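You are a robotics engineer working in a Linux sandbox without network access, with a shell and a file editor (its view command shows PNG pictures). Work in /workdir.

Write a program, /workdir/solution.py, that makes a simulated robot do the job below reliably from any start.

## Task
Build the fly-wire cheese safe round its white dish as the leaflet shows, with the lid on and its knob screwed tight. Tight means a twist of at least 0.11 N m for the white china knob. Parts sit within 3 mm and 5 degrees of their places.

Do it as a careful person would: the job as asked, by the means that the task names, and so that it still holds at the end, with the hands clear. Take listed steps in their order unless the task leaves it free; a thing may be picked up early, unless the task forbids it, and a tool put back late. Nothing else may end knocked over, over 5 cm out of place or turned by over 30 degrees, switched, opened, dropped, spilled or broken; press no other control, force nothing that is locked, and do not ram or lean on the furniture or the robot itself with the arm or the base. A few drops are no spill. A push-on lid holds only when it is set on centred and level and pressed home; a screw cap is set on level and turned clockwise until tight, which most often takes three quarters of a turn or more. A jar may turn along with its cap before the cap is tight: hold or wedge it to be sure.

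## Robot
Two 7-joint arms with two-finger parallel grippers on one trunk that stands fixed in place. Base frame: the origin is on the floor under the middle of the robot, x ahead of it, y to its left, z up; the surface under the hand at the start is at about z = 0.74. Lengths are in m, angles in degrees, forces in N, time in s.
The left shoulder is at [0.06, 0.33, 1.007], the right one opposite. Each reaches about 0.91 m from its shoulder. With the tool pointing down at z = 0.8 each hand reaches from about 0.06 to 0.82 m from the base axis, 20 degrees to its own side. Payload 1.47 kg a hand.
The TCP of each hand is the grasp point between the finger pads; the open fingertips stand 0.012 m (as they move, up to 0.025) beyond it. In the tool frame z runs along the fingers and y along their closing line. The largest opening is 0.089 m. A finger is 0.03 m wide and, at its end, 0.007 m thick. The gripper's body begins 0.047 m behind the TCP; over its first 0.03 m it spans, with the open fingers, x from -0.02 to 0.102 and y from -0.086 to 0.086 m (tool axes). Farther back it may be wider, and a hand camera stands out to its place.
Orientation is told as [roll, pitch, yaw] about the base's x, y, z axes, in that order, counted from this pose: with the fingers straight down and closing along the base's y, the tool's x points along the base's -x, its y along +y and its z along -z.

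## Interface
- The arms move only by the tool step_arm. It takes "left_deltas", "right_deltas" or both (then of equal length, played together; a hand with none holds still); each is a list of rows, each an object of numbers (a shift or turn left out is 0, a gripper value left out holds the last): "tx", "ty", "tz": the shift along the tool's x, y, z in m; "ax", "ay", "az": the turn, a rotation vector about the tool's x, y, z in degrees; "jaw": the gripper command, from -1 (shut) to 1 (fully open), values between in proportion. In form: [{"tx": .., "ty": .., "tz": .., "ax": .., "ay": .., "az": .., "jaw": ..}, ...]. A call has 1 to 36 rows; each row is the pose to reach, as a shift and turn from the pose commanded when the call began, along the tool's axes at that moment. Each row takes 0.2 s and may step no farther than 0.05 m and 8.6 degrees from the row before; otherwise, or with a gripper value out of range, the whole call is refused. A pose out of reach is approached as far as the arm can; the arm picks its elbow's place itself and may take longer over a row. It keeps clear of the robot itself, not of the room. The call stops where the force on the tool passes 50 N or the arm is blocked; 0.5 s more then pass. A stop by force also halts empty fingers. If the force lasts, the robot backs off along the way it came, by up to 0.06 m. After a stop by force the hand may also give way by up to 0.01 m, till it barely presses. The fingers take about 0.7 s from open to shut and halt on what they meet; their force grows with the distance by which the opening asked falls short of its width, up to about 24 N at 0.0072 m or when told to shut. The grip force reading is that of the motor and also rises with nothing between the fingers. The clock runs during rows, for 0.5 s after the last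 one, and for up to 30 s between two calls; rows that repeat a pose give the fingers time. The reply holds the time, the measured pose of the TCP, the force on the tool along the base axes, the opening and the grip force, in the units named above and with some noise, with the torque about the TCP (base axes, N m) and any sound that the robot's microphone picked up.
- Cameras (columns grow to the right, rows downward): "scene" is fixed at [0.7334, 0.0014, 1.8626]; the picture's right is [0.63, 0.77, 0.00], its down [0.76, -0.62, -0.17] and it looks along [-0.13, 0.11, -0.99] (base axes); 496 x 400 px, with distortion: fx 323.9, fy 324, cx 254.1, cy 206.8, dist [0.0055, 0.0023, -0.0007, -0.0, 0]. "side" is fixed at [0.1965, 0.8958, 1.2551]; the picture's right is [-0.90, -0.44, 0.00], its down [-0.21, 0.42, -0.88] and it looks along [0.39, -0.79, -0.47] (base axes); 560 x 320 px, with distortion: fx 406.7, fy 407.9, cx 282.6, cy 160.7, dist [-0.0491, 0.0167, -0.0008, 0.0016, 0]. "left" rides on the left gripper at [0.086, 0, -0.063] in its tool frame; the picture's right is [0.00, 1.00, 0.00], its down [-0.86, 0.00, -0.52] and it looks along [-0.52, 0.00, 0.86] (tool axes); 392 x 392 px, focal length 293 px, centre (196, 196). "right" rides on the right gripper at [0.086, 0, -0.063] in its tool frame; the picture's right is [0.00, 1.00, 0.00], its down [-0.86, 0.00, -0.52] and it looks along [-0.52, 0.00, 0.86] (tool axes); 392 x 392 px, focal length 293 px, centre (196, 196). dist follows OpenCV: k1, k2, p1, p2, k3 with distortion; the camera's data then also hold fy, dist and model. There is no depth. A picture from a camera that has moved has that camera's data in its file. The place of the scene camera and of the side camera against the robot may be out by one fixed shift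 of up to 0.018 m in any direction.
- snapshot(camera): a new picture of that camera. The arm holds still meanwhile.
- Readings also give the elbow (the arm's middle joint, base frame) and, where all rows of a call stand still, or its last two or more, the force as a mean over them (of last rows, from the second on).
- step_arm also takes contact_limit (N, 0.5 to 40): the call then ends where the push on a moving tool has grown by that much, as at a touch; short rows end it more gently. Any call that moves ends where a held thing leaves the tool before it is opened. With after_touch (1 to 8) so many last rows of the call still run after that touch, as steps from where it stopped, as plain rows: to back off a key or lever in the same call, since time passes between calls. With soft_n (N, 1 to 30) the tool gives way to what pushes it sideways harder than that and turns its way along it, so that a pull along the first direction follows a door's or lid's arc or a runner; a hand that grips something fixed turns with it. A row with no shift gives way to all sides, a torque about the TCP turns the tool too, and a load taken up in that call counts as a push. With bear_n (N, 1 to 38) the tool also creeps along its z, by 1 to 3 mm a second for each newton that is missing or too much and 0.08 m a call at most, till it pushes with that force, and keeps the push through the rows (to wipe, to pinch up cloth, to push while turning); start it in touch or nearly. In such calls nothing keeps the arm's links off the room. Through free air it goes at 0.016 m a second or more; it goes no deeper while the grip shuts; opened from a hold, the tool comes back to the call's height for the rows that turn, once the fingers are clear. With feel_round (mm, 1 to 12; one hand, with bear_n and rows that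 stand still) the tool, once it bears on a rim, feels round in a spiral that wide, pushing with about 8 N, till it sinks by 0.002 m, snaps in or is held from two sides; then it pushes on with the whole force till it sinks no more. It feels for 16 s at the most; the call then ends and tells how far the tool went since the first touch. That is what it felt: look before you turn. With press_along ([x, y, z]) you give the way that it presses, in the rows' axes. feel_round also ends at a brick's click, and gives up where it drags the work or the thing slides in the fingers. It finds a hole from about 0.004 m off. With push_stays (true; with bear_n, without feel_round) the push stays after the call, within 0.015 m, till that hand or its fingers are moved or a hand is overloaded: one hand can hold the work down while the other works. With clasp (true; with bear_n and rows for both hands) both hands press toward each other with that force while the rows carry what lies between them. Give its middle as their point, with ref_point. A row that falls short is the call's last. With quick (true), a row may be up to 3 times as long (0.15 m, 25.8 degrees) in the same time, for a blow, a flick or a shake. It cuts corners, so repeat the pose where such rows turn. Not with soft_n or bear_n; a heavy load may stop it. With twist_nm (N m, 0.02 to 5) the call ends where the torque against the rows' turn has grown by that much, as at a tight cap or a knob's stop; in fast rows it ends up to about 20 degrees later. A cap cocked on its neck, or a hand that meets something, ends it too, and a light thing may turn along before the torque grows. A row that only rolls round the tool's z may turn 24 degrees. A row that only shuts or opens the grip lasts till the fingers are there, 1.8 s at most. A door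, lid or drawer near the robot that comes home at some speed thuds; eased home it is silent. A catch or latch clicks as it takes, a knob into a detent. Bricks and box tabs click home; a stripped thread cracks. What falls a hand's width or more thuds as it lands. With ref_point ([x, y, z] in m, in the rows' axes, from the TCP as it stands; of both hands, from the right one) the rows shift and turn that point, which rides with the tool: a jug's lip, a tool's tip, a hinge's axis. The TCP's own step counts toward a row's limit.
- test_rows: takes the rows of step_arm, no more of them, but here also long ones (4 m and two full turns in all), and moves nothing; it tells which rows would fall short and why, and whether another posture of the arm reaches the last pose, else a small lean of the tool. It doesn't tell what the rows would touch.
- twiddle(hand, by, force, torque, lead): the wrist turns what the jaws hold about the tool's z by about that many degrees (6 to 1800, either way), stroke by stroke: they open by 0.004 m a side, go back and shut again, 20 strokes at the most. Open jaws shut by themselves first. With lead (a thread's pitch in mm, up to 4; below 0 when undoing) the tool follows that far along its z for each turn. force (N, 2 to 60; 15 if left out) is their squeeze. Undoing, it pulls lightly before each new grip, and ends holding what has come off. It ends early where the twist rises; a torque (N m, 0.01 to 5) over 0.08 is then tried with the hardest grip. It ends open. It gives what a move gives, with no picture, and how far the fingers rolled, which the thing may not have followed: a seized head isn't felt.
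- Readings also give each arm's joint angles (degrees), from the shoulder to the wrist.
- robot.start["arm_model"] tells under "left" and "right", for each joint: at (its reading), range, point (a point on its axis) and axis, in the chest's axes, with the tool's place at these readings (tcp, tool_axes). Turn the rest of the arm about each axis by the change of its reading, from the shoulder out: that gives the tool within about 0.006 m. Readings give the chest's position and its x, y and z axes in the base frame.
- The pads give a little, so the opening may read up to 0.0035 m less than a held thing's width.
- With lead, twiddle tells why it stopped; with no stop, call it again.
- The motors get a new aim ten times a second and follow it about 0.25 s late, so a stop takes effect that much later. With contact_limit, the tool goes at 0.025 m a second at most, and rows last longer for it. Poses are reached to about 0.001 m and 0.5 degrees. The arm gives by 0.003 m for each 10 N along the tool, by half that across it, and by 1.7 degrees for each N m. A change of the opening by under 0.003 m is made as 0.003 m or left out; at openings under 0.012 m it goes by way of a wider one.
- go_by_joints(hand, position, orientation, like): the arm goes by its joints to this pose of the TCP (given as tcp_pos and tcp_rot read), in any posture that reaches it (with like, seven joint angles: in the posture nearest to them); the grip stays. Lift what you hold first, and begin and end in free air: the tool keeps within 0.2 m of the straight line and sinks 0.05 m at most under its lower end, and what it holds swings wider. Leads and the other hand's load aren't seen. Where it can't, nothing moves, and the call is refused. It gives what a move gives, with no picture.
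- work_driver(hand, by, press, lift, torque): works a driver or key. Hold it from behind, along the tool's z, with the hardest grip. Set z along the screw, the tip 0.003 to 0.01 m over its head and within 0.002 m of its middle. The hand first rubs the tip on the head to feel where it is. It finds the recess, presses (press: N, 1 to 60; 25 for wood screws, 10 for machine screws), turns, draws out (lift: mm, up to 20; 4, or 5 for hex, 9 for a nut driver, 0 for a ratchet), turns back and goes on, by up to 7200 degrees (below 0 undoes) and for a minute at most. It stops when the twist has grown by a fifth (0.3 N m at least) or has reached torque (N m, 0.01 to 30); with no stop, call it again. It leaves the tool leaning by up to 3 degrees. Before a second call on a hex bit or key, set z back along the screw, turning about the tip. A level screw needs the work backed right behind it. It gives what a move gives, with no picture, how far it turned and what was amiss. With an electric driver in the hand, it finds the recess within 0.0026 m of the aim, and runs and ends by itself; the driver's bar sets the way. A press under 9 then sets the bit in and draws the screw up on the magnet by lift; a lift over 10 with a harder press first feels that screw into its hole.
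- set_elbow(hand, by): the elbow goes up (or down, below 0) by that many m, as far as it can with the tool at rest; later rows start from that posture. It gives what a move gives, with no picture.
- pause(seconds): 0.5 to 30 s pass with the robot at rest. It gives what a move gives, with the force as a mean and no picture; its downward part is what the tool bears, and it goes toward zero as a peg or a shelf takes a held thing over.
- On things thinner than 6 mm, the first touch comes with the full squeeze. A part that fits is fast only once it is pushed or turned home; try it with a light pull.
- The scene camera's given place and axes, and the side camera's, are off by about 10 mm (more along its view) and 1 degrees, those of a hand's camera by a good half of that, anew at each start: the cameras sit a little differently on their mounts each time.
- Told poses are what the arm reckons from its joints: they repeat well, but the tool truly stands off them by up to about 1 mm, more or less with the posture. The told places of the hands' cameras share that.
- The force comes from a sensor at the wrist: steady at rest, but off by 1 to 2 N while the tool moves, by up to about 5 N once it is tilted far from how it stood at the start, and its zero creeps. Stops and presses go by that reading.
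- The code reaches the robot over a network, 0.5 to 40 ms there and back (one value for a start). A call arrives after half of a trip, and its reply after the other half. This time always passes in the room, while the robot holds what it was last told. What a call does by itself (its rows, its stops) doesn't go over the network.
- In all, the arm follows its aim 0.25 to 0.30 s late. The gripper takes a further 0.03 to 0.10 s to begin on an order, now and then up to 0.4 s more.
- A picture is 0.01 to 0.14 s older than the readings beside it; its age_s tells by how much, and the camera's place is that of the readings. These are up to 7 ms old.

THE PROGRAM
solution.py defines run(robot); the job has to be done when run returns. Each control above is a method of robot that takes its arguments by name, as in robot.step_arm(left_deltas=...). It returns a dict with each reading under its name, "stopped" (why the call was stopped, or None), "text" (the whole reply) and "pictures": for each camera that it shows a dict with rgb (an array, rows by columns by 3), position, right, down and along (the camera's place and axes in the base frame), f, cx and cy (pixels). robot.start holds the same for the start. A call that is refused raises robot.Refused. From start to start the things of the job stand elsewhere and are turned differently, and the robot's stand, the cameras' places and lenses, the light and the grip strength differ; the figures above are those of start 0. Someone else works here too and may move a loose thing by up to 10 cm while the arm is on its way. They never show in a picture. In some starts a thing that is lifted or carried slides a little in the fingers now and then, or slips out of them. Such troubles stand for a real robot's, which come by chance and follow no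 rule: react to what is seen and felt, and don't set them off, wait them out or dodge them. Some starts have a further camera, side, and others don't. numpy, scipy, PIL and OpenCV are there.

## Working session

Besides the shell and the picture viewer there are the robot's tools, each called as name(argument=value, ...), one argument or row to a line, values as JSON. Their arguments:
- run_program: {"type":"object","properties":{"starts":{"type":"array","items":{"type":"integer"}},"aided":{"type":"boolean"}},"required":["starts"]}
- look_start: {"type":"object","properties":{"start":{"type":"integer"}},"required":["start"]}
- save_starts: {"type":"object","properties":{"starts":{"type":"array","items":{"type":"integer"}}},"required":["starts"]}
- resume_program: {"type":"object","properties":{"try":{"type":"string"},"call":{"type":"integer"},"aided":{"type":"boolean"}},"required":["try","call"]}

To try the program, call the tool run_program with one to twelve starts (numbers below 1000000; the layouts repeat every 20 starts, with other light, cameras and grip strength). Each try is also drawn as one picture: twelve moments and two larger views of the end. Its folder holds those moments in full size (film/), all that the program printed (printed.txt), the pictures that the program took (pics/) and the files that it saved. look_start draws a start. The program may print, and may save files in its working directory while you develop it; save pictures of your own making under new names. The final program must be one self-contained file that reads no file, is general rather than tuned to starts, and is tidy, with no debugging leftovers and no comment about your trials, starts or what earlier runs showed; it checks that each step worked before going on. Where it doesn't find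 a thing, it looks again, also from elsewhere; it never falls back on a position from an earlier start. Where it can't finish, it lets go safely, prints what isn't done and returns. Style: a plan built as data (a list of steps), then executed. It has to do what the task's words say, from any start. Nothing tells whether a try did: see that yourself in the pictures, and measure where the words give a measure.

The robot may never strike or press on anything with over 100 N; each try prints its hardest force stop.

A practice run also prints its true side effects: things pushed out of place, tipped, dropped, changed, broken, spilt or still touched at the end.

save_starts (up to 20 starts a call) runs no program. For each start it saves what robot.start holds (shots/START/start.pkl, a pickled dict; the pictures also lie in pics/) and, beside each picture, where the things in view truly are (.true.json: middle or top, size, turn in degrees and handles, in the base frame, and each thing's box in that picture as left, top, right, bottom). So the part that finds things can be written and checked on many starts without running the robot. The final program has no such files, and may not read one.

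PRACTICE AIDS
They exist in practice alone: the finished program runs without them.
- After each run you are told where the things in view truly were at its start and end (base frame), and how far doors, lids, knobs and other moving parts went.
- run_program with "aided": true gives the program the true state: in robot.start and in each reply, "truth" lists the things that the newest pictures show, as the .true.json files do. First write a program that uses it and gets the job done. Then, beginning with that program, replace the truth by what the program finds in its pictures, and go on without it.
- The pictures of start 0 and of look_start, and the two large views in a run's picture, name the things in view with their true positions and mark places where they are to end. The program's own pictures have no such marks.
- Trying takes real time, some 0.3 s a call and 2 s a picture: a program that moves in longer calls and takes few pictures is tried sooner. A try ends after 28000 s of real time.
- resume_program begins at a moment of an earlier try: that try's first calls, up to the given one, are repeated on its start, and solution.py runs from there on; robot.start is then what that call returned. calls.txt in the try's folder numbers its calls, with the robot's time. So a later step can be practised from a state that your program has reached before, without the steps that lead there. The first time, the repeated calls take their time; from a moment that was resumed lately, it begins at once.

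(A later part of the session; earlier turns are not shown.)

View /workdir/pics/a.png

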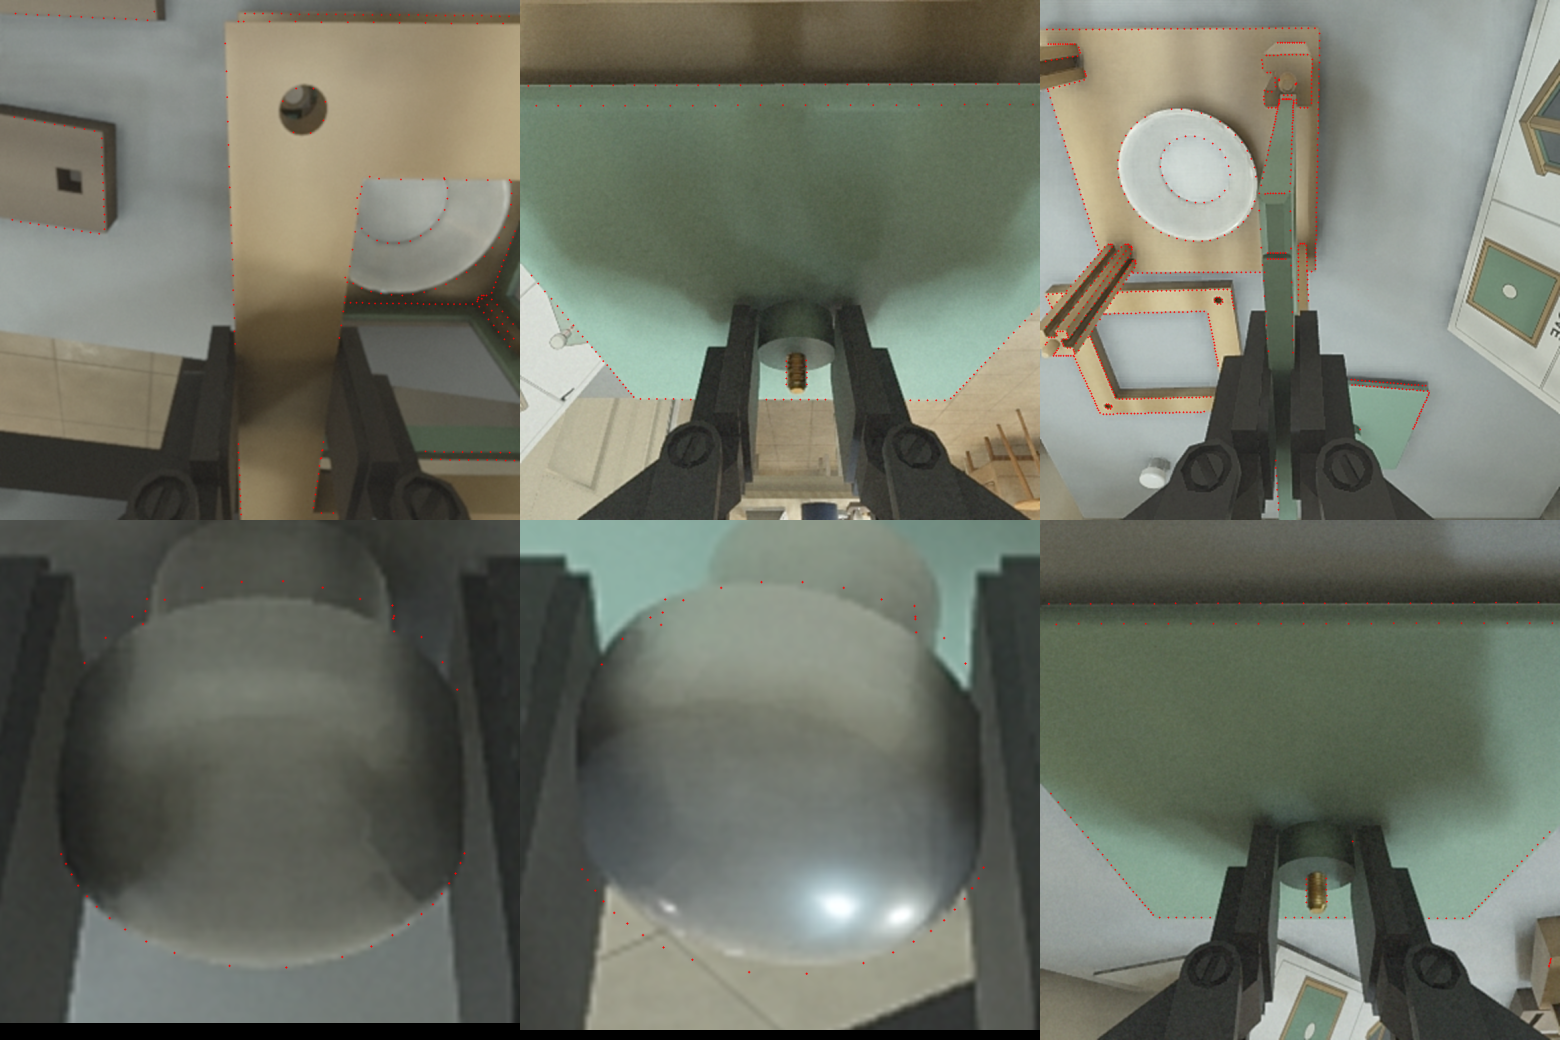

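```bash
cd /workdir && wc -l src/*.py && cat src/00_head.py src/10_shapes.py src/20_vision.py
```

```text
   71 src/00_head.py
  193 src/10_shapes.py
  158 src/20_vision.py
   97 src/30_search.py
  120 src/40_geometry.py
   83 src/50_arm.py
   52 src/55_parts.py
  164 src/60_scene.py
  136 src/70_planning.py
  268 src/80_skills.py
  170 src/90_plan.py
 1512 total
"""Builds the fly-wire cheese safe: dish, four posts, four panels, top frame, lid and knob.

Things are found by their colours and then measured by fitting their edges to the pictures of the
hand cameras. Grips and ways are chosen for reach and clearance. Lengths are in m, angles in degrees.
"""
from itertools import product

import cv2
import numpy as np
from scipy.spatial.transform import Rotation

TABLE = 0.74
UP = np.array([0.0, 0.0, 1.0])


class Trouble(Exception):
    """A step has not worked."""


# ---------------------------------------------------------------------------------------- poses

def pose(x=0.0, y=0.0, z=0.0, yaw=0.0, pitch=0.0, roll=0.0):
    """The 4 x 4 matrix of a shift and of turns about x, y and z."""
    (cy, cp, cr), (sy, sp, sr) = (f(np.radians([yaw, pitch, roll])) for f in (np.cos, np.sin))
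    return np.array([[cy * cp, cy * sp * sr - sy * cr, cy * sp * cr + sy * sr, x],
                     [sy * cp, sy * sp * sr + cy * cr, sy * sp * cr - cy * sr, y],
                     [-sp, cp * sr, cp * cr, z],
                     [0.0, 0.0, 0.0, 1.0]])


def inverse(m):
    out = np.eye(4)
    out[:3, :3] = m[:3, :3].T
    out[:3, 3] = -m[:3, :3].T @ m[:3, 3]
    return out


def carry(m, points):
    return np.asarray(points) @ m[:3, :3].T + m[:3, 3]


def shifted(m, by):
    out = m.copy()
    out[:3, 3] += by
    return out


def unit(v):
    return v / np.maximum(np.linalg.norm(v, axis=-1, keepdims=True), 1e-12)


def yaw_of(m):
    return np.degrees(np.arctan2(m[1, 0], m[0, 0]))


def pitch_of(m):
    return np.degrees(np.arctan2(m[0, 2], m[2, 2]))


def lean_of(m):
    return np.degrees(np.arccos(np.clip(m[2, 2], -1, 1)))


def apart(a, b):
    """The distance and the angle between two poses."""
    cosine = (np.trace(a[:3, :3].T @ b[:3, :3]) - 1) / 2
    return np.linalg.norm(a[:3, 3] - b[:3, 3]), np.degrees(np.arccos(np.clip(cosine, -1, 1)))


def spread(low, high, step):
    return np.linspace(low, high, max(2, int(np.ceil(abs(high - low) / step)) + 1))


# --------------------------------------------------------------------------------------- shapes

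def rectangle(hx, hy, x=0.0, y=0.0):
    return [(x + hx, y + hy), (x - hx, y + hy), (x - hx, y - hy), (x + hx, y - hy)]


def circle(radius, sides, x=0.0, y=0.0):
    radius /= np.cos(np.pi / sides)
    return [(x + radius * np.cos(a), y + radius * np.sin(a)) for a in np.arange(sides) * 2 * np.pi / sides]


class Shape:
    """What a camera sees of a thing (edges and round flanks) and the blocks that it fills."""

    def __init__(self, colour, spacing=0.004, rounding=0.0004, hollow=False):
        self.colour, self.spacing, self.rounding, self.hollow = colour, spacing, rounding, hollow
        self.edges = np.zeros((0, 4, 3))
        self.flanks = np.zeros((0, 4))
        self.blocks = np.zeros((0, 2, 3))

    def edge(self, a, b, face, other):
        """An edge between two faces, each given as its normal times its width."""
        a, b = np.array(a, float), np.array(b, float)
        length = np.linalg.norm(b - a)
        count = max(1, int(round((length - 0.002) / self.spacing)))
        rows = [[a + (b - a) * (0.5 + ((i + 0.5) / count - 0.5) * (1 - 0.002 / length)), unit(b - a), face, other]
                for i in range(count)]
        self.edges = np.concatenate([self.edges, rows])
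        return self

    def mark(self, a, b, face):
        """A line that shows wherever one face does."""
        return self.edge(a, b, face, face)

    def prism(self, outline, low, high, parts="top", brim=0.02):
        """Edges of an upright prism; a clockwise outline makes a hole."""
        corners = np.c_[outline, np.zeros(len(outline))]
        sides = np.roll(corners, -1, 0) - corners
        normals = unit(np.cross(sides, UP))
        for i, (corner, side, normal) in enumerate(zip(corners, sides, normals)):
            if "top" in parts:
                self.edge(corner + high * UP, corner + side + high * UP, brim * UP, normal * (high - low))
            if "foot" in parts:
                self.edge(corner + low * UP, corner + side + low * UP, -brim * UP, normal * (high - low))
            if "sides" in parts and np.cross(sides[i - 1], side)[2] > 0:
                self.edge(corner + low * UP, corner + high * UP, normal * np.linalg.norm(side),
                          normals[i - 1] * np.linalg.norm(sides[i - 1]))
        return self

    def flank(self, profile):
        """A surface of revolution from (radius, height) points, foot first."""
        rows = []
        for (r0, z0), (r1, z1) in zip(profile, profile[1:]):
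            count = max(1, int(np.hypot(r1 - r0, z1 - z0) / 0.0015))
            rows += [[r0 + (r1 - r0) * t, z0 + (z1 - z0) * t, *unit(np.array([z1 - z0, r0 - r1]))]
                     for t in (np.arange(count) + 0.5) / count]
        self.flanks = np.concatenate([self.flanks, rows])
        return self

    def block(self, hx, hy, low, high, x=0.0, y=0.0):
        self.blocks = np.concatenate([self.blocks, [[[x, y, (low + high) / 2], [hx, hy, (high - low) / 2]]]])
        return self

    def disc(self, radius, low, high):
        for angle in np.radians([20, 45, 70]):
            self.block(radius * np.cos(angle), radius * np.sin(angle), low, high)
        return self

    def corners(self, place):
        """The corners of each block."""
        return carry(place, self.blocks[:, :1] + self.blocks[:, 1:] * np.array(list(product((-1, 1), repeat=3))))

    def skeleton(self):
        """Points along the edges of the blocks."""
        grids = [np.array(list(product(*[spread(-h, h, 0.012) for h in half]))) for _, half in self.blocks]
        return np.concatenate([middle + grid[np.isclose(np.abs(grid), half).sum(1) >= 2]
                               for (middle, half), grid in zip(self.blocks, grids)])

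    def outline(self, eye, focal):
        """Points and directions of the lines that show to an eye given in the shape's frame."""
        point, along, face, other = self.edges.transpose(1, 0, 2)
        view = unit(eye - point)
        slant = np.linalg.norm(np.cross(along, view), axis=1)
        scale = focal / np.linalg.norm(eye - point, axis=1) / np.maximum(slant, 0.05)
        widths = np.array([(face * view).sum(1), (other * view).sum(1)]) * scale
        shown = (widths > 2.5).any(0) & ~((widths > 0.5) & (widths < 2.5)).any(0) & (slant > 0.15)
        corner = (unit(face) + unit(other)) / (1 + (unit(face) * unit(other)).sum(1, keepdims=True))
        across = unit(np.cross(along, view))
        across *= np.sign((across * corner).sum(1, keepdims=True))
        bulge = np.where((widths > 0).all(0)[:, None], unit(corner), across)
        points, ways = [(point + self.rounding * (bulge - corner))[shown]], [along[shown]]
        radius, height, out, up = self.flanks.T
        cosine = (radius - up * (eye[2] - height) / np.maximum(out, 1e-6)) / max(np.hypot(*eye[:2]), 1e-6)
        for sign in (-1, 1):
            angle = np.arctan2(eye[1], eye[0]) + sign * np.arccos(np.clip(cosine, -1, 1))
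            point = np.c_[radius * np.cos(angle), radius * np.sin(angle), height]
            normal = np.c_[out * np.cos(angle), out * np.sin(angle), up]
            points.append(point[np.abs(cosine) < 1])
            ways.append(unit(np.cross(normal, eye - point))[np.abs(cosine) < 1])
        return np.concatenate(points), np.concatenate(ways)


BASE_TOP, RECESS_DEPTH, RECESS_RADIUS, PITCH = 0.022, 0.006, 0.0305, 0.072
POST_LENGTH, TENON, PEG = 0.105, 0.016, 0.01
PANEL_HALF, PANEL_HEIGHT = 0.0665, 0.104
FRAME_TOP, PLUG, PLATE_TOP, BOSS_TOP, STUD_TOP = 0.014, 0.007, 0.015, 0.027, 0.039
DISH_RADIUS, DISH_TOP, KNOB_RADIUS = 0.0472, 0.0282, 0.016
CORNERS = [(-PITCH, -PITCH), (PITCH, -PITCH), (PITCH, PITCH), (-PITCH, PITCH)]
POST_SLOTS = [pose(x, 0, 0.022) for x in (-0.081, -0.027, 0.027, 0.081)]
PANEL_SLOTS = [pose(0, y, 0.006) for y in (-0.069, -0.023, 0.023, 0.069)]


def make_shapes():
    base = Shape("oak").prism(rectangle(0.09, 0.09), 0, BASE_TOP).block(0.09, 0.09, 0, BASE_TOP)
    base.prism(circle(RECESS_RADIUS, 32)[::-1], BASE_TOP - RECESS_DEPTH, BASE_TOP)
    frame = Shape("oak").prism(rectangle(0.085, 0.085), 0, FRAME_TOP).prism(rectangle(0.06, 0.06)[::-1], 0, FRAME_TOP)
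    for x, y in CORNERS:
        base.spacing = 0.002
        base.prism(rectangle(0.0062, 0.0062, x, y)[::-1], 0, BASE_TOP)
        frame.prism(circle(0.0038, 8, x, y)[::-1], 0, FRAME_TOP)
    for side in (-0.0725, 0.0725):
        frame.block(0.085, 0.0125, 0, FRAME_TOP, y=side).block(0.0125, 0.085, 0, FRAME_TOP, x=side)

    half, groove, floor = 0.01, 0.0036, 0.005
    section = [(-half, -half), (half, -half), (half, -groove), (floor, -groove), (floor, groove), (half, groove),
               (half, half), (groove, half), (groove, floor), (-groove, floor), (-groove, half), (-half, half)]
    post = Shape("oak", 0.0015, 0.0002).prism(section, 0, POST_LENGTH, "top foot")
    post.prism(rectangle(0.0058, 0.0058), -TENON, 0, "foot")
    post.spacing = 0.006
    post.prism(section, 0, POST_LENGTH, "sides").block(half, half, 0, POST_LENGTH)
    post.flank([(0.0035, POST_LENGTH + 0.001), (0.0035, POST_LENGTH + 0.007), (0.002, POST_LENGTH + PEG)])
    post.block(0.003, 0.003, POST_LENGTH, POST_LENGTH + PEG).block(0.0058, 0.0058, -TENON, 0)

    thick, bevel, joint = 0.003, 0.0014, (0.0534, 0.05475)
    panel = Shape("green", 0.004, 0.0008).block(PANEL_HALF, thick, 0, PANEL_HEIGHT)
    for y in (-thick, thick):
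        for z, up in ((0, -1), (PANEL_HEIGHT, 1)):
            panel.edge((-PANEL_HALF, y, z), (PANEL_HALF, y, z), 2 * thick * up * UP, (0, 30 * y, 0))
    panel.prism(rectangle(PANEL_HALF, thick), 0, PANEL_HEIGHT, "sides")
    panel.spacing = 0.0005
    for sign in (-1, 1):
        for x, z in ((PANEL_HALF, PANEL_HEIGHT - bevel), (joint[0], PANEL_HEIGHT), (joint[1], PANEL_HEIGHT)):
            panel.mark((sign * x, -thick, z), (sign * x, thick, z), 0.1 * UP)
        panel.mark((sign * PANEL_HALF, -thick, bevel), (sign * PANEL_HALF, thick, bevel), (sign * 0.1, 0, 0))

    lid = Shape("green", 0.004, 0.0015).prism(rectangle(0.075, 0.075), PLUG, PLATE_TOP, "top foot")
    lid.flank([(0.012, PLATE_TOP + 0.001), (0.012, BOSS_TOP - 0.001)])
    lid.flank([(0.003, BOSS_TOP + 0.001), (0.003, STUD_TOP - 0.002)])
    lid.block(0.075, 0.075, PLUG, PLATE_TOP).block(0.059, 0.059, 0, PLUG)
    lid.block(0.009, 0.009, PLATE_TOP, BOSS_TOP).block(0.002, 0.002, BOSS_TOP, STUD_TOP)

    dish = Shape("white", rounding=0, hollow=True).prism(circle(DISH_RADIUS, 48), 0.008, DISH_TOP)
    dish.prism(circle(0.0253, 24), -0.02, 0.0064)
    dish.block(0.021, 0.021, 0, 0.008).disc(DISH_RADIUS - 0.001, 0.008, DISH_TOP)

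    knob = Shape("white", 0.002, 0.0008).prism(circle(KNOB_RADIUS, 32), 0.0145, 0.023, "foot")
    knob.flank([(0.011, 0.001), (0.011, 0.012)]).flank([(KNOB_RADIUS, 0.0155), (KNOB_RADIUS, 0.023)])
    knob.flank([(KNOB_RADIUS * np.cos(a) ** 0.6, 0.023 + 0.006 * np.sin(a) ** 0.9) for a in np.linspace(0, 1.5, 40)])
    knob.block(0.008, 0.008, 0, 0.0145).disc(KNOB_RADIUS - 0.0005, 0.0145, 0.026)

    post_rack = Shape("brown", 0.005).prism(rectangle(0.1, 0.03), 0, 0.022).block(0.1, 0.03, 0, 0.022)
    panel_rack = Shape("brown", 0.005).prism(rectangle(0.08, 0.085), 0, 0.02).block(0.08, 0.085, 0, 0.02)
    leaflet = Shape("paper")
    for height in np.arange(0.01, 0.27, 0.02):
        leaflet.block(0.0075, 0.21, height - 0.01, height + 0.01, x=0.7 * height)
    return dict(base=base, frame=frame, post=post, panel=panel, lid=lid, dish=dish, knob=knob,
                post_rack=post_rack, panel_rack=panel_rack, leaflet=leaflet)


SHAPES = make_shapes()
WIDEST = 0.0887


def fingertip(opening):
    """How far the fingertips stand beyond the TCP."""
    return np.interp(opening, [0, 0.012, 0.025, 0.04, 0.06, 0.075, WIDEST],
                     [0.0245, 0.0253, 0.0253, 0.0242, 0.0213, 0.0174, 0.0123])


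def finger_shape(opening):
    """The two fingers, in the tool's frame."""
    shape, tip, half = Shape("black", 0.0015, 0), fingertip(opening), opening / 2
    for sign in (-1, 1):
        inner, outer, inward = sign * half, sign * (half + 0.0069), (0, -sign * 0.03, 0)
        shape.edge((-0.014, inner, tip - 0.036), (-0.014, inner, tip - 0.005), inward, (-0.03, 0, 0))
        shape.edge((-0.01, inner, tip - 0.002), (0.01, inner, tip - 0.002), inward, 0.03 * UP)
        shape.edge((0.0165, outer, tip - 0.016), (0.0165, outer, tip - 0.004), (0.03, 0, 0), (0, sign * 0.03, 0))
        shape.block(0.0168, 0.0042, tip - 0.046, tip + 0.002, y=sign * (half + 0.0034))
        shape.block(0.012, 0.004, tip - 0.05, tip - 0.004, y=sign * (half + 0.01))
        shape.block(0.02, 0.014, tip - 0.065, tip - 0.042, y=sign * (half + 0.016))
    return shape


# ------------------------------------------------------------------------------------- pictures

class Picture:
    """A picture from the camera of an arm, with the things that the arm carried in it."""

    def __init__(self, data, arm, load=()):
        self.rgb, self.arm, self.tool = np.asarray(data["rgb"]), arm, arm.place
        self.focal, self.centre = data["f"], np.array([data["cx"], data["cy"]]) - 0.5
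        self.fingers, self.load = finger_shape(arm.opening), {thing: thing.place for thing in load}
        colours = cv2.cvtColor(self.rgb.astype(np.float32), cv2.COLOR_RGB2YCrCb) * np.float32([1, 2, 2])
        self.colours = cv2.GaussianBlur(colours, (0, 0), 0.7)
        steps = np.linalg.norm(self.colours[1:] - self.colours[:-1], axis=2)
        self.grain = max(1.0, float(np.median(steps)))

    @property
    def camera(self):
        return self.tool @ self.arm.mount

    def hand(self, without=()):
        """The fingers and their load, as (shape, pose) pairs."""
        return [(self.fingers, self.tool)] + [(t.shape, place) for t, place in self.load.items() if t not in without]

    def pixels(self, seen):
        """Where points given in the camera's frame show."""
        return seen[..., :2] / np.maximum(seen[..., 2:], 1e-3) * self.focal + self.centre

    def project(self, points):
        return self.pixels(carry(inverse(self.camera), points))

    def inside(self, pixels, border=2):
        return ((pixels > border) & (pixels < np.array(self.rgb.shape[1::-1]) - 1 - border)).all(-1)

    def edges(self, pixels, normals, reach):
        """Across lines, at half pixels out to `reach`: where the colour's steps lie, and how steep they are."""
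        offsets = np.arange(-reach - 1, reach + 1.25, 0.5)
        line = pixels[:, None] + normals[:, None] * offsets[:, None]
        along = (normals[:, ::-1] * (-1, 1))[:, None]
        runs = sum(sample(self.colours, line + k * along, cv2.INTER_CUBIC) for k in (-1.2, 0, 1.2)) / 3
        steep = np.linalg.norm(runs[:, 2:] - runs[:, :-2], axis=2) / self.grain
        left, middle, right = steep[:, :-2], steep[:, 1:-1], steep[:, 2:]
        exact = np.clip(0.25 * (left - right) / np.minimum(left - 2 * middle + right, -1e-6), -0.5, 0.5)
        return offsets[2:-2] + exact, middle * (middle >= right) * (middle > left)


def clearness(steep):
    return np.clip((steep - 1.3) / 2, 0, 1)


def sample(image, pixels, way=cv2.INTER_LINEAR):
    pixels = np.clip(pixels, -1e4, 1e4).astype(np.float32)
    return cv2.remap(image, pixels[..., 0], pixels[..., 1], way, borderMode=cv2.BORDER_REPLICATE)


def hidden(points, eye, things):
    """Which points lie behind the blocks of (shape, pose) pairs."""
    covered = np.zeros(len(points), bool)
    for shape, place in things:
        back = inverse(place)
        start = carry(back, points)
        way = carry(back, eye) - start
        way = np.where(np.abs(way) < 1e-9, 1e-9, way)[:, None]
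        middle, half = shape.blocks[:, 0] - start[:, None], shape.blocks[:, 1] - 0.0006
        a, b = (middle - half) / way, (middle + half) / way
        enter, leave = np.minimum(a, b).max(2), np.maximum(a, b).min(2)
        covered |= ((leave > np.maximum(enter, 0)) & (enter < 1)).any(1)
    return covered


class Fit:
    """Fits shapes to the edges in pictures.

    `layout(x)` gives a (picture, camera, shape, pose) row for each sight, and `doubt` tells how far
    each entry of x may be from zero. `cover` tells, for each picture, what else may hide something.
    """

    def __init__(self, layout, doubt, cover, search=True):
        self.layout, self.doubt, self.cover = layout, np.array(doubt, float), cover
        self.x = np.zeros(len(self.doubt))
        self.support, self.count, self.shares = 0.0, 0, []
        self.error = self.doubt.copy()
        for width in (1.0, 0.35) if search else ():
            self.scan(width)
        for reach in (3.0, 2.0, 1.5, 1.5):
            self.refine(reach)

    @property
    def merit(self):
        """By how many points the lines on edges outweigh those that are not."""
        return (self.support - 0.6) * self.count

    def lines(self):
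        """The lines in view: picture, pixels, normals and how far each entry of x moves them."""
        rows = self.layout(self.x)
        steps = [self.layout(self.x + step) for step in np.diag(self.doubt * 1e-3)]
        for i, (picture, camera, shape, place) in enumerate(rows):
            points, ways = shape.outline(carry(inverse(place), camera[:3, 3]), picture.focal)
            things = [(s, p) for other, _, s, p in rows if other is picture] + self.cover[picture]
            if shape is not picture.fingers:
                shown = ~hidden(carry(place, points), camera[:3, 3], [t for t in things if not (shape.hollow and t[0] is shape)])
                points, ways = points[shown], ways[shown]
            seen = inverse(camera) @ place
            shown = picture.inside(picture.pixels(carry(seen, points)), 3)
            points, ways = points[shown], ways[shown]
            pixels = picture.pixels(carry(seen, points))
            normals = unit(picture.pixels(carry(seen, points + 1e-4 * ways)) - pixels)[:, ::-1] * (-1, 1)
            moved = [picture.pixels(carry(inverse(step[i][1]) @ step[i][3], points)) for step in steps]
            yield picture, pixels, normals, np.array([((m - pixels) * normals).sum(1) for m in moved]).T * 1e3

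    def scan(self, width):
        """Tries many values of x at once and keeps the one that lays most lines on edges."""
        lines = [line for line in self.lines() if len(line[1])]
        if not lines:
            return
        slopes = np.concatenate([line[3] for line in lines]).astype(np.float32)
        reach = int(np.clip(2.5 * width * np.percentile(np.linalg.norm(slopes, axis=1), 90), 3, 60))
        steep = np.concatenate([picture.edges(pixels, normals, reach)[1] for picture, pixels, normals, _ in lines])
        pick = np.arange(0, len(steep), 1 + len(steep) // 400)
        marks = np.pad(clearness(steep[pick]) * (0.7 + 0.3 * steep[pick] / (steep[pick] + 6)), ((0, 0), (8, 8)))
        index = np.arange(marks.shape[1])
        random, now = np.random.default_rng(0), self.x / self.doubt
        best = np.zeros((1, len(now)))
        for size, blur in ((1.0, 0.06), (0.4, 0.035), (0.15, 0.02), (0.05, 0.01), (0.02, 0.005)):
            tries = random.normal(size=(4000, len(now))) * size * width + best[random.integers(len(best), size=4000)]
            tries = np.concatenate([best, tries]).astype(np.float32)
            bell = np.exp(-0.5 * ((index - index[:, None]) / max(1.2, 2 * blur * reach)) ** 2)
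            near = np.minimum(marks @ bell, 1).astype(np.float32)
            at = np.clip(np.rint(2 * (tries @ slopes[pick].T + reach) + 8), 0, len(index) - 1).astype(int)
            score = near[np.arange(len(pick)), at].mean(1) - 0.003 * ((tries + now) ** 2).sum(1)
            best = tries[np.argsort(-score)[:40]]
        self.x = self.x + best[0] * self.doubt

    def refine(self, reach):
        """Moves the lines onto the nearest edges, by robust least squares."""
        slopes, misses, found, owner = [], [], [], []
        for i, (picture, pixels, normals, slope) in enumerate(self.lines()):
            if len(pixels):
                offsets, steep = picture.edges(pixels, normals, reach)
                at = np.arange(len(pixels)), (np.sqrt(steep) * np.exp(-(offsets / (reach + 0.5)) ** 2)).argmax(1)
                misses.append(offsets[at])
                found.append(clearness(steep[at]))
                slopes.append(slope)
                owner.append(np.full(len(pixels), i))
        if not slopes:
            return
        slopes, misses, found, owner = map(np.concatenate, (slopes, misses, found, owner))
        now, step = self.x / self.doubt, np.zeros(len(self.x))
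        for _ in range(6):
            weights = 2 * found / (1 + ((misses - slopes @ step) / (0.25 * reach)) ** 2)
            normal = slopes.T @ (weights[:, None] * slopes) + np.eye(len(step))
            step = np.linalg.solve(normal, slopes.T @ (weights * misses) - now)
        self.x = self.x + step * self.doubt
        self.error = np.sqrt(np.diag(np.linalg.inv(normal))) * self.doubt
        good = found * (np.abs(misses - slopes @ step) < 0.8)
        self.support, self.count = good.mean(), len(good)
        self.shares = [(good[owner == i].sum() / max(1, (owner == i).sum()), (owner == i).sum())
                       for i in range(len(self.layout(self.x)))]
```

```bash
cd /workdir && cat src/30_search.py src/40_geometry.py src/50_arm.py src/55_parts.py
```

```text
# ---------------------------------------------------------------------------- finding by colour

CELL = 0.004
GRID = np.stack(np.meshgrid(np.arange(0.15, 1.15, CELL), np.arange(-0.76, 0.76, CELL), TABLE, indexing="ij"), -1)[:, :, 0]
# Warmth, greenness and brightness against the table's, and how much each of them varies.
COLOURS = {"oak": ((0.42, 0.04, 0.0), (0.12, 0.06, 0.35)), "green": ((-0.06, 0.16, -0.1), (0.12, 0.06, 0.4)),
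           "brown": ((0.23, 0.0, -0.4), (0.11, 0.05, 0.18)), "white": ((0.05, 0.0, 0.25), (0.06, 0.04, 0.12)),
           "paper": ((0.09, 0.0, 0.25), (0.05, 0.03, 0.15)), "table": ((0.0, 0.0, 0.0), (0.05, 0.03, 0.3))}


def tints(picture):
    """The warmth, greenness and brightness of each pixel against those of the table round it."""
    red, green, blue = np.moveaxis(np.log(cv2.GaussianBlur(picture.rgb.astype(np.float32), (0, 0), 0.8) + 6), -1, 0)
    tint = np.stack([red - blue, green - (red + blue) / 2, (red + green + blue) / 3], -1)
    plain = tint[tint[..., 2] > np.percentile(tint[..., 2], 90) - 0.6]
    plain = plain[plain[:, 1] < np.percentile(plain[:, 1], 75)]
    tint -= np.median(plain[plain[:, 0] < np.percentile(plain[:, 0], 40)], axis=0)
    bare = (np.abs(tint) < (0.03, 0.03, 0.5)).all(-1).astype(np.float32)
    tint[..., 2] -= cv2.GaussianBlur(bare * tint[..., 2], (0, 0), 25) / (cv2.GaussianBlur(bare, (0, 0), 25) + 0.02)
    return tint


def uncovered(picture, things):
    """Which pixels show none of the (shape, pose) pairs."""
    mask = np.ones(picture.rgb.shape[:2], np.float32)
    for shape, place in list(things) + picture.hand():
        for corners in picture.project(shape.corners(place)):
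            cv2.fillConvexPoly(mask, cv2.convexHull(np.clip(corners, -2000, 2000).astype(np.int32)), 0)
    return cv2.erode(mask, np.ones((5, 5)))


class Overview:
    """Maps of the table's colours from pictures taken high above it, without the things that are known."""

    def __init__(self, pictures, known=()):
        self.views = [(picture, tints(picture), uncovered(picture, known)) for picture in pictures]
        self.table = np.ones(GRID.shape[:2], bool)
        bare = self.likeness("table") - 0.25
        for axis in (0, 1, 0):
            sums = np.r_[0, np.cumsum((bare * self.table.any(1 - axis, keepdims=True)).sum(axis))]
            end = np.argmax(sums - np.minimum.accumulate(sums))
            run = (np.arange(len(sums) - 1) >= sums[:end + 1].argmin()) & (np.arange(len(sums) - 1) < end)
            self.table = self.table.any(1 - axis, keepdims=True) & np.expand_dims(run, axis)

    def leave_out(self, things):
        self.views = [(picture, tint, mask * uncovered(picture, things)) for picture, tint, mask in self.views]

    def likeness(self, colour, height=0.0):
        """How well each cell, taken at a height over the table, matches a colour; 0 where it was not seen."""
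        middle, width = map(np.float32, COLOURS[colour])
        total, weight = 0.0, 0.05
        for picture, tint, mask in self.views:
            pixels = picture.project(GRID + height * UP)
            seen = sample(mask, pixels) * picture.inside(pixels)
            total = total + seen * sample(np.exp(-0.5 * (((tint - middle) / width) ** 2).sum(-1)), pixels)
            weight = weight + seen
        return (total / weight).astype(np.float32)

    def candidates(self, things, yaws, count=3):
        """The best (score, pose) pairs for a group of (shape, pose) pairs that stands on the table."""
        maps, best, best_yaw = {}, np.full(GRID.shape[:2], -1.0), np.zeros(GRID.shape[:2])
        for yaw in yaws:
            score = 0
            for layer, kernel in stencils([(shape, pose(yaw=yaw) @ place) for shape, place in things]).items():
                if layer not in maps:
                    maps[layer] = self.likeness(*layer)
                score = score + cv2.filter2D(maps[layer], -1, kernel, borderType=cv2.BORDER_CONSTANT)
            best_yaw[score > best] = yaw
            best = np.maximum(best, score)
        found, best = [], np.where(self.table, best, -1)
        for _ in range(count):
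            at = np.unravel_index(best.argmax(), best.shape)
            found.append((best[at], pose(*GRID[at], best_yaw[at])))
            best[np.linalg.norm(GRID - GRID[at], axis=2) < 0.03] = -1
        return found


def stencils(things):
    """For each colour and height in a group's top view, a filter that weighs its patch against the brim round it."""
    tops = sorted(((corners[:, 2].max(), shape.colour, corners[:, :2]) for shape, place in things
                   for corners in shape.corners(place)), key=lambda top: top[0])
    half = int(max(np.abs(outline).max() for _, _, outline in tops) / CELL) + 5
    layers, labels = [], np.full((2 * half + 1, 2 * half + 1), -1, np.int32)
    for height, colour, outline in tops:
        layer = colour, round(height / 0.015) * 0.015
        layers += [layer] * (layer not in layers)
        hull = cv2.convexHull(np.rint((outline[:, ::-1] / CELL + half) * 16).astype(np.int32))
        cv2.fillConvexPoly(labels, hull, layers.index(layer), shift=4)
    filters, total = {}, 0.0
    for i, layer in enumerate(layers):
        patch = labels == i
        alike = np.isin(labels, [j for j, other in enumerate(layers) if other[0] == layer[0]])
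        brim = cv2.dilate(patch.astype(np.uint8), np.ones((9, 9))) * ~alike
        if brim.any() and layer[1] < 0.2:
            weight = min(patch.sum(), brim.sum())
            filters[layer], total = (patch / patch.sum() - brim / brim.sum()) * weight, total + weight
    return {layer: np.float32(kernel / total) for layer, kernel in filters.items()}
# --------------------------------------------------------------------------- reach and clearance

SHOULDERS = {"left": np.array([0.06, 0.33, 1.007]), "right": np.array([0.06, -0.33, 1.007])}
SENSES = {"left": np.array([-1, 1, -1, 1, -1, 1, -1]), "right": np.ones(7)}
LINKS = [(0, 0, 0), (0, 0, 0.293), (0.0525, 0, 0), (-0.0775, 0, 0.3425), (0, 0, 0), (-0.076, 0, 0.097), (0, 0, 0.15)]
DOWN = np.diag([-1.0, 1.0, -1.0, 1.0])
MOUNT = pose(0.086, 0, -0.063, 90, 0, -31.15)
PARKING = (0, -42, 0, 125, 0, 60, 0)


def turns(axis, angles):
    """The 4 x 4 matrices of turns about one axis."""
    cos, sin = np.cos(np.radians(angles)), np.sin(np.radians(angles))
    i, j = (axis + 1) % 3, (axis + 2) % 3
    out = np.tile(np.eye(4), (len(cos), 1, 1))
    out[:, i, i] = out[:, j, j] = cos
    out[:, j, i], out[:, i, j] = sin, -sin
    return out


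def link_frames(side, joints):
    """The frame at the end of each link for rows of joint angles; the last one is the tool's."""
    frames = [pose(*SHOULDERS[side])]
    for i, angles in enumerate((np.atleast_2d(joints) * SENSES[side]).T):
        frames.append(frames[-1] @ turns(2 - i % 2, angles) @ pose(*LINKS[i]))
    return frames[1:-1] + [frames[-1] @ pose(yaw=180)]


def solve(side, tools):
    """Elbow-up joint angles for poses of the tool, and the reach to spare (below 0: out of reach)."""
    tools = np.reshape(tools, (-1, 4, 4))
    along = tools[:, :3, 2]
    flange = tools[:, :3, 3] - (LINKS[5][2] + LINKS[6][2]) * along - SHOULDERS[side]
    upper, fore = np.hypot(LINKS[2][0], LINKS[1][2]), np.hypot(LINKS[3][0], LINKS[3][2])
    forearm = unit(flange * (1, 1, 0))
    for _ in range(14):
        wrist = flange + LINKS[5][0] * unit(forearm - (forearm * along).sum(1, keepdims=True) * along)
        span = np.linalg.norm(wrist, axis=1)
        heading, slope = np.arctan2(wrist[:, 1], wrist[:, 0]), np.arccos(wrist[:, 2] / span)
        bends = [np.arccos(np.clip((a * a + span * span - b * b) / (2 * a * span), -1, 1))
                 for a, b in ((upper, fore), (fore, upper))]
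        lift = slope - bends[0] - np.arctan2(LINKS[2][0], LINKS[1][2])
        dip = slope + bends[1] - np.arctan2(LINKS[3][0], LINKS[3][2])
        before, forearm = forearm, np.c_[np.sin(dip) * np.cos(heading), np.sin(dip) * np.sin(heading), np.cos(dip)]
    joints = np.degrees(np.c_[heading, lift, 0 * lift, dip - lift, np.zeros((len(tools), 3))])
    rest = (turns(2, joints[:, 0]) @ turns(1, np.degrees(dip))).transpose(0, 2, 1) @ tools
    joints[:, 4:] = np.degrees(np.c_[np.arctan2(rest[:, 1, 2], rest[:, 0, 2]), np.arccos(np.clip(rest[:, 2, 2], -1, 1)),
                                     np.arctan2(-rest[:, 2, 1], rest[:, 2, 0])])
    within = ((np.abs(joints) < (100, 100, 1, 165, 100, 150, 160)).all(1) & (joints[:, 5] > 20)
              & (np.linalg.norm(forearm - before, axis=1) < 0.01))
    return joints * SENSES[side], np.where(within, upper + fore - span, -1.0)


def strain(joints, spare):
    """A cost for postures near the arm's limits."""
    limits = np.maximum(np.abs(joints) - (70, 70, 0, 140, 30, 120, 130), 0).sum(1) + np.maximum(40 - joints[:, 5], 0)
    return limits / 40 + np.maximum(0.03 - spare, 0) / 0.02


def hand_balls(opening):
    """Balls (x, y, z, radius) that fill the hand and its camera, in the tool's frame."""
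    tip, half = fingertip(opening), opening / 2
    balls = [(0, 0, -0.09, 0.04), (0, 0, -0.13, 0.045), (0, 0, -0.18, 0.05), (0, 0, -0.235, 0.055),
             (0.088, 0, -0.08, 0.028), (0.085, 0, -0.12, 0.018), (0.06, 0, -0.145, 0.02)]
    for sign in (-1, 1):
        balls += [(x, sign * (half + 0.0035), tip - z, 0.0035) for x in (-0.0125, 0, 0.0125) for z in (0.0035, 0.013, 0.026)]
        balls += [(x, sign * (half + 0.008), tip - z, 0.008) for x in (-0.008, 0.008) for z in (0.026, 0.04)]
        balls += [(0, sign * (half + 0.018), tip - 0.058, 0.018), (0, sign * (half / 2 + 0.035), -0.068, 0.025)]
    return np.array(balls)


def arm_balls(side, joints, riders):
    """The middles and radii of balls that fill the arm, and of `riders` on its tool, for rows of joint angles."""
    frames = link_frames(side, joints)
    shoulder, elbow, wrist, flange = (frames[i][:, :3, 3] for i in (0, 2, 3, 5))
    links = [a + (b - a) * t for a, b in ((shoulder, elbow), (elbow, wrist)) for t in (0.35, 0.7, 1.0)] + [flange]
    riding = riders[:, :3] @ frames[6][:, :3, :3].transpose(0, 2, 1) + frames[6][:, None, :3, 3]
    return np.concatenate([np.stack(links, 1), riding], 1), np.r_[[0.085] * 6, 0.05, riders[:, 3]]


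class Obstacles:
    """The blocks of (shape, pose) pairs."""

    def __init__(self, things):
        blocks = [(inverse(place @ pose(*middle)), half) for shape, place in things for middle, half in shape.blocks]
        self.backs = np.array([back[:3] for back, _ in blocks], np.float32).reshape(-1, 3, 4)
        self.halves = np.array([half for _, half in blocks], np.float32).reshape(-1, 3)

    def gaps(self, middles, radii):
        """The least gap to any block for each row of balls."""
        points = middles.astype(np.float32)
        least = np.full(points.shape[:2], 1.0, np.float32)
        for back, half in zip(self.backs, self.halves):
            over = np.abs(points @ back[:, :3].T + back[:, 3]) - half
            outside = np.maximum(over, 0)
            least = np.minimum(least, np.sqrt(np.einsum("ijk,ijk->ij", outside, outside)) + np.minimum(over.max(2), 0))
        return (least - radii).min(1)


def between(a, b, shares):
    """Poses on the straight way from a to b."""
    turn = Rotation.from_matrix(a[:3, :3].T @ b[:3, :3]).as_rotvec()
    out = np.tile(np.eye(4), (len(shares), 1, 1))
    out[:, :3, :3] = a[:3, :3] @ Rotation.from_rotvec(np.outer(shares, turn)).as_matrix()
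    out[:, :3, 3] = a[:3, 3] + np.outer(shares, b[:3, 3] - a[:3, 3])
    return out


def raised(side, tool, by):
    """The tool's pose lifted, and drawn toward the shoulder as far as its reach asks."""
    inward = unit((SHOULDERS[side] - tool[:3, 3]) * (1, 1, 0))
    tries = np.array([shifted(tool, by * UP + step * inward) for step in np.arange(0, 0.2, 0.005)])
    return tries[np.argmax(solve(side, tries)[1] > 0.008)]


def view_pose(mount, target, distance, heading, slant):
    """The tool's pose for a look at a point, from the side of `heading`, `slant` off the vertical."""
    return pose(*target, heading, slant) @ pose(0, 0, distance, -90, 0, 180) @ inverse(mount)


# ------------------------------------------------------------------------------------------ arms

class Arm:
    """One arm: its readings, the pose that it was last told to take and its camera's place on the tool."""

    def __init__(self, robot, side):
        self.robot, self.side, self.mount = robot, side, MOUNT
        self.parking = np.array(PARKING, float)
        self.read(robot.start)
        self.aim = self.place

    def read(self, reply):
        roll, pitch, yaw = reply[self.side + "_tcp_rot"]
        self.place = pose(*reply[self.side + "_tcp_pos"], yaw, pitch, roll) @ DOWN
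        self.joints, self.force, self.torque = (np.array(reply[f"{self.side}_{name}"], float)
                                                for name in ("joint angles", "contact_force", "wrist_torque"))
        self.opening, self.stopped = reply[self.side + "_opening"], reply.get("stopped")

    @property
    def wrist(self):
        """The last joint's angle, counted about the tool's z."""
        return SENSES[self.side][6] * self.joints[6]

    def play(self, rows, goal, **options):
        """Plays rows that lead to `goal`; tells whether they ran to their end."""
        self.read(self.robot.step_arm(**{self.side + "_deltas": rows}, **options))
        arrived = not self.stopped and "bear_n" not in options and apart(self.place, goal)[0] < 0.005
        self.aim = goal if arrived else self.place
        return arrived

    def slide(self, goal, step=0.02, turn=6.0, **options):
        """Moves straight to a pose; tells whether it got there."""
        way = inverse(self.aim) @ goal
        twist = Rotation.from_matrix(way[:3, :3]).as_rotvec(degrees=True)
        count = int(np.clip(np.ceil(max(np.linalg.norm(way[:3, 3]) / step, np.linalg.norm(twist) / turn)), 1, 36))
        rows = [dict(zip(("tx", "ty", "tz", "ax", "ay", "az"), map(float, np.r_[way[:3, 3], twist] * (i + 1) / count)))
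                for i in range(count)]
        return self.play(rows, goal, **options)

    def settle(self, goal):
        """Moves to a pose and makes up for what the arm falls short of it."""
        self.slide(goal)
        for _ in range(2):
            self.slide(goal @ inverse(self.place) @ self.aim)

    def roll(self, angle, step, sink=0.0, **options):
        """Turns about the tool's z while it advances along it."""
        count = max(1, int(np.ceil(abs(angle) / step)))
        rows = [{"az": float(angle * (i + 1) / count), "tz": float(sink * (i + 1) / count)} for i in range(count)]
        return self.play(rows, self.aim @ pose(z=sink, yaw=angle), **options)

    def bear(self, force, **options):
        """Presses straight down."""
        self.play([{}] * 8, self.aim, bear_n=force, press_along=(-self.aim[2, :3]).tolist(), **options)

    def swing(self, joints):
        """Goes to a posture by the joints or, where that is refused, along the same way in rows."""
        goal = link_frames(self.side, joints)[-1][0]
        angles = Rotation.from_matrix((goal @ DOWN)[:3, :3]).as_euler("xyz", degrees=True)
        for _ in range(3):
            try:
                self.read(self.robot.go_by_joints(hand=self.side, position=goal[:3, 3].tolist(),
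                                                  orientation=angles.tolist(), like=list(map(float, joints))))
            except self.robot.Refused:
                for tool in link_frames(self.side, np.linspace(self.joints, joints, 8))[-1][1:]:
                    self.slide(tool)
                    if self.stopped:
                        break
            self.aim = self.place if self.stopped else goal
            if self.stopped:
                raise Trouble(f"the {self.side} arm was stopped on its way")
            if np.abs(self.joints - joints).max() < 15:
                break

    def jaws(self, opening):
        self.play([{"jaw": float(np.clip(2 * opening / WIDEST - 1, -1, 1))}] * 2, self.aim)

    def rest(self, seconds=0.5):
        self.read(self.robot.pause(seconds=seconds))

    def snapshot(self):
        self.rest()
        return self.robot.snapshot(camera=self.side)["pictures"][self.side]
# ----------------------------------------------------------------------------- how parts are held

class Handling:
    """How a kind of part is gripped and where it belongs.

    `pinches` are the tool's poses, in the part's frame, at the point that the pads close on; the TCP is
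    `depth` behind it. The tool may take `tilts` about its closing line, each with a shift of that point.
    The jaws come `opening` wide and read `width` on the part, which may then sit off by `slack`.
    Its `seats` are poses on the part of kind `holder`, at any of its `turns`; it meets them `entry` above.
    """

    def __init__(self, pinches, depth, tilts, opening, width, slack, holder=None, seats=(), entry=0.0, turns=(0,)):
        self.depth, self.opening, self.width, self.slack = depth, opening, width, np.array(slack)
        self.holder, self.seats, self.entry = holder, list(seats), entry
        self.turns = np.array([pose(yaw=yaw) for yaw in turns])
        options = list(product(pinches, (0, 180), tilts))
        self.grips = np.array([pinch @ pose(yaw=flip) @ pose(*tilts[tilt], pitch=tilt) @ pose(z=-depth)
                               for pinch, flip, tilt in options])
        tilts = np.array([tilt for _, _, tilt in options])
        self.upright = tilts == 0
        # A tilt that brings the camera over the part shows less of it.
        self.costs = (tilts / 25) ** 2 + np.maximum(tilts, 0) / 12


def about(pinch, step, end=360):
    """A pinch turned about the part's upright axis."""
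    return [pose(yaw=yaw) @ pinch @ DOWN for yaw in range(0, end, step)]


def both_ways(rises):
    """Tilts to either side, each with the rise that keeps the finger's corner clear."""
    return {sign * tilt: (0, 0, -rise) for tilt, rise in rises.items() for sign in (1, -1)}


QUARTERS, ANY_WAY, STRAIGHT = range(0, 360, 90), range(0, 360, 30), {0: (0, 0, 0)}
HANDLING = {
    "base": Handling(about(pose(0, -0.0583, 0.0167), 90), 0.0213, STRAIGHT, 0.075, 0.0597, [0] * 6),
    "dish": Handling(about(pose(0, -0.0415, 0.017, roll=20), 20), 0.0253, STRAIGHT, 0.022, 0.0072,
                     [0.002, 0.001, 0.003, 2, 2, 3], "base", [pose(z=BASE_TOP - RECESS_DEPTH)], RECESS_DEPTH, ANY_WAY),
    "post": Handling(about(pose(z=0.094), 90, 180), 0.01, both_ways({0: 0, 20: 0, 35: 0}), 0.035, 0.02,
                     [0.001, 0.0002, 0.003, 0.3, 2, 0.3],
                     "base", [pose(yaw=yaw) @ pose(-PITCH, -PITCH, BASE_TOP) for yaw in QUARTERS], TENON),
    "panel": Handling(about(pose(z=0.096), 360), 0.01, {0: (0.008, 0, 0), -15: (0.02, 0, 0), -30: (0.032, 0, 0)},
                      0.025, 0.006, [0.0015, 0.0002, 0.003, 0.2, 2, 0.2],
                      "base", [pose(yaw=yaw) @ pose(0, -PITCH, BASE_TOP) for yaw in QUARTERS], POST_LENGTH, (0, 180)),
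    "frame": Handling(about(pose(0, -0.0725, 0.0075), 90), 0.02, both_ways({0: 0, 20: 0.003}), 0.04, 0.025,
                      [0.001, 0.0003, 0.003, 0.4, 2, 1], "base", [pose(z=BASE_TOP + POST_LENGTH)], PEG, QUARTERS),
    "lid": Handling(about(pose(z=0.0215), 30, 180), 0.02, both_ways({0: 0, 20: 0.004, 30: 0.005}), 0.04, 0.024,
                    [0.001, 0.0002, 0.003, 2, 2, 0.5], "frame", [pose(z=FRAME_TOP - PLUG)], PLUG, QUARTERS),
    "knob": Handling(about(pose(z=0.019), 30, 180), 0.016, both_ways({0: 0, 20: 0, 35: 0}), 0.05, 0.0316,
                     [0.001, 0.0002, 0.003, 0, 2, 0.3], "lid", [pose(z=BOSS_TOP + 0.0063)], 0.005, ANY_WAY),
}
```

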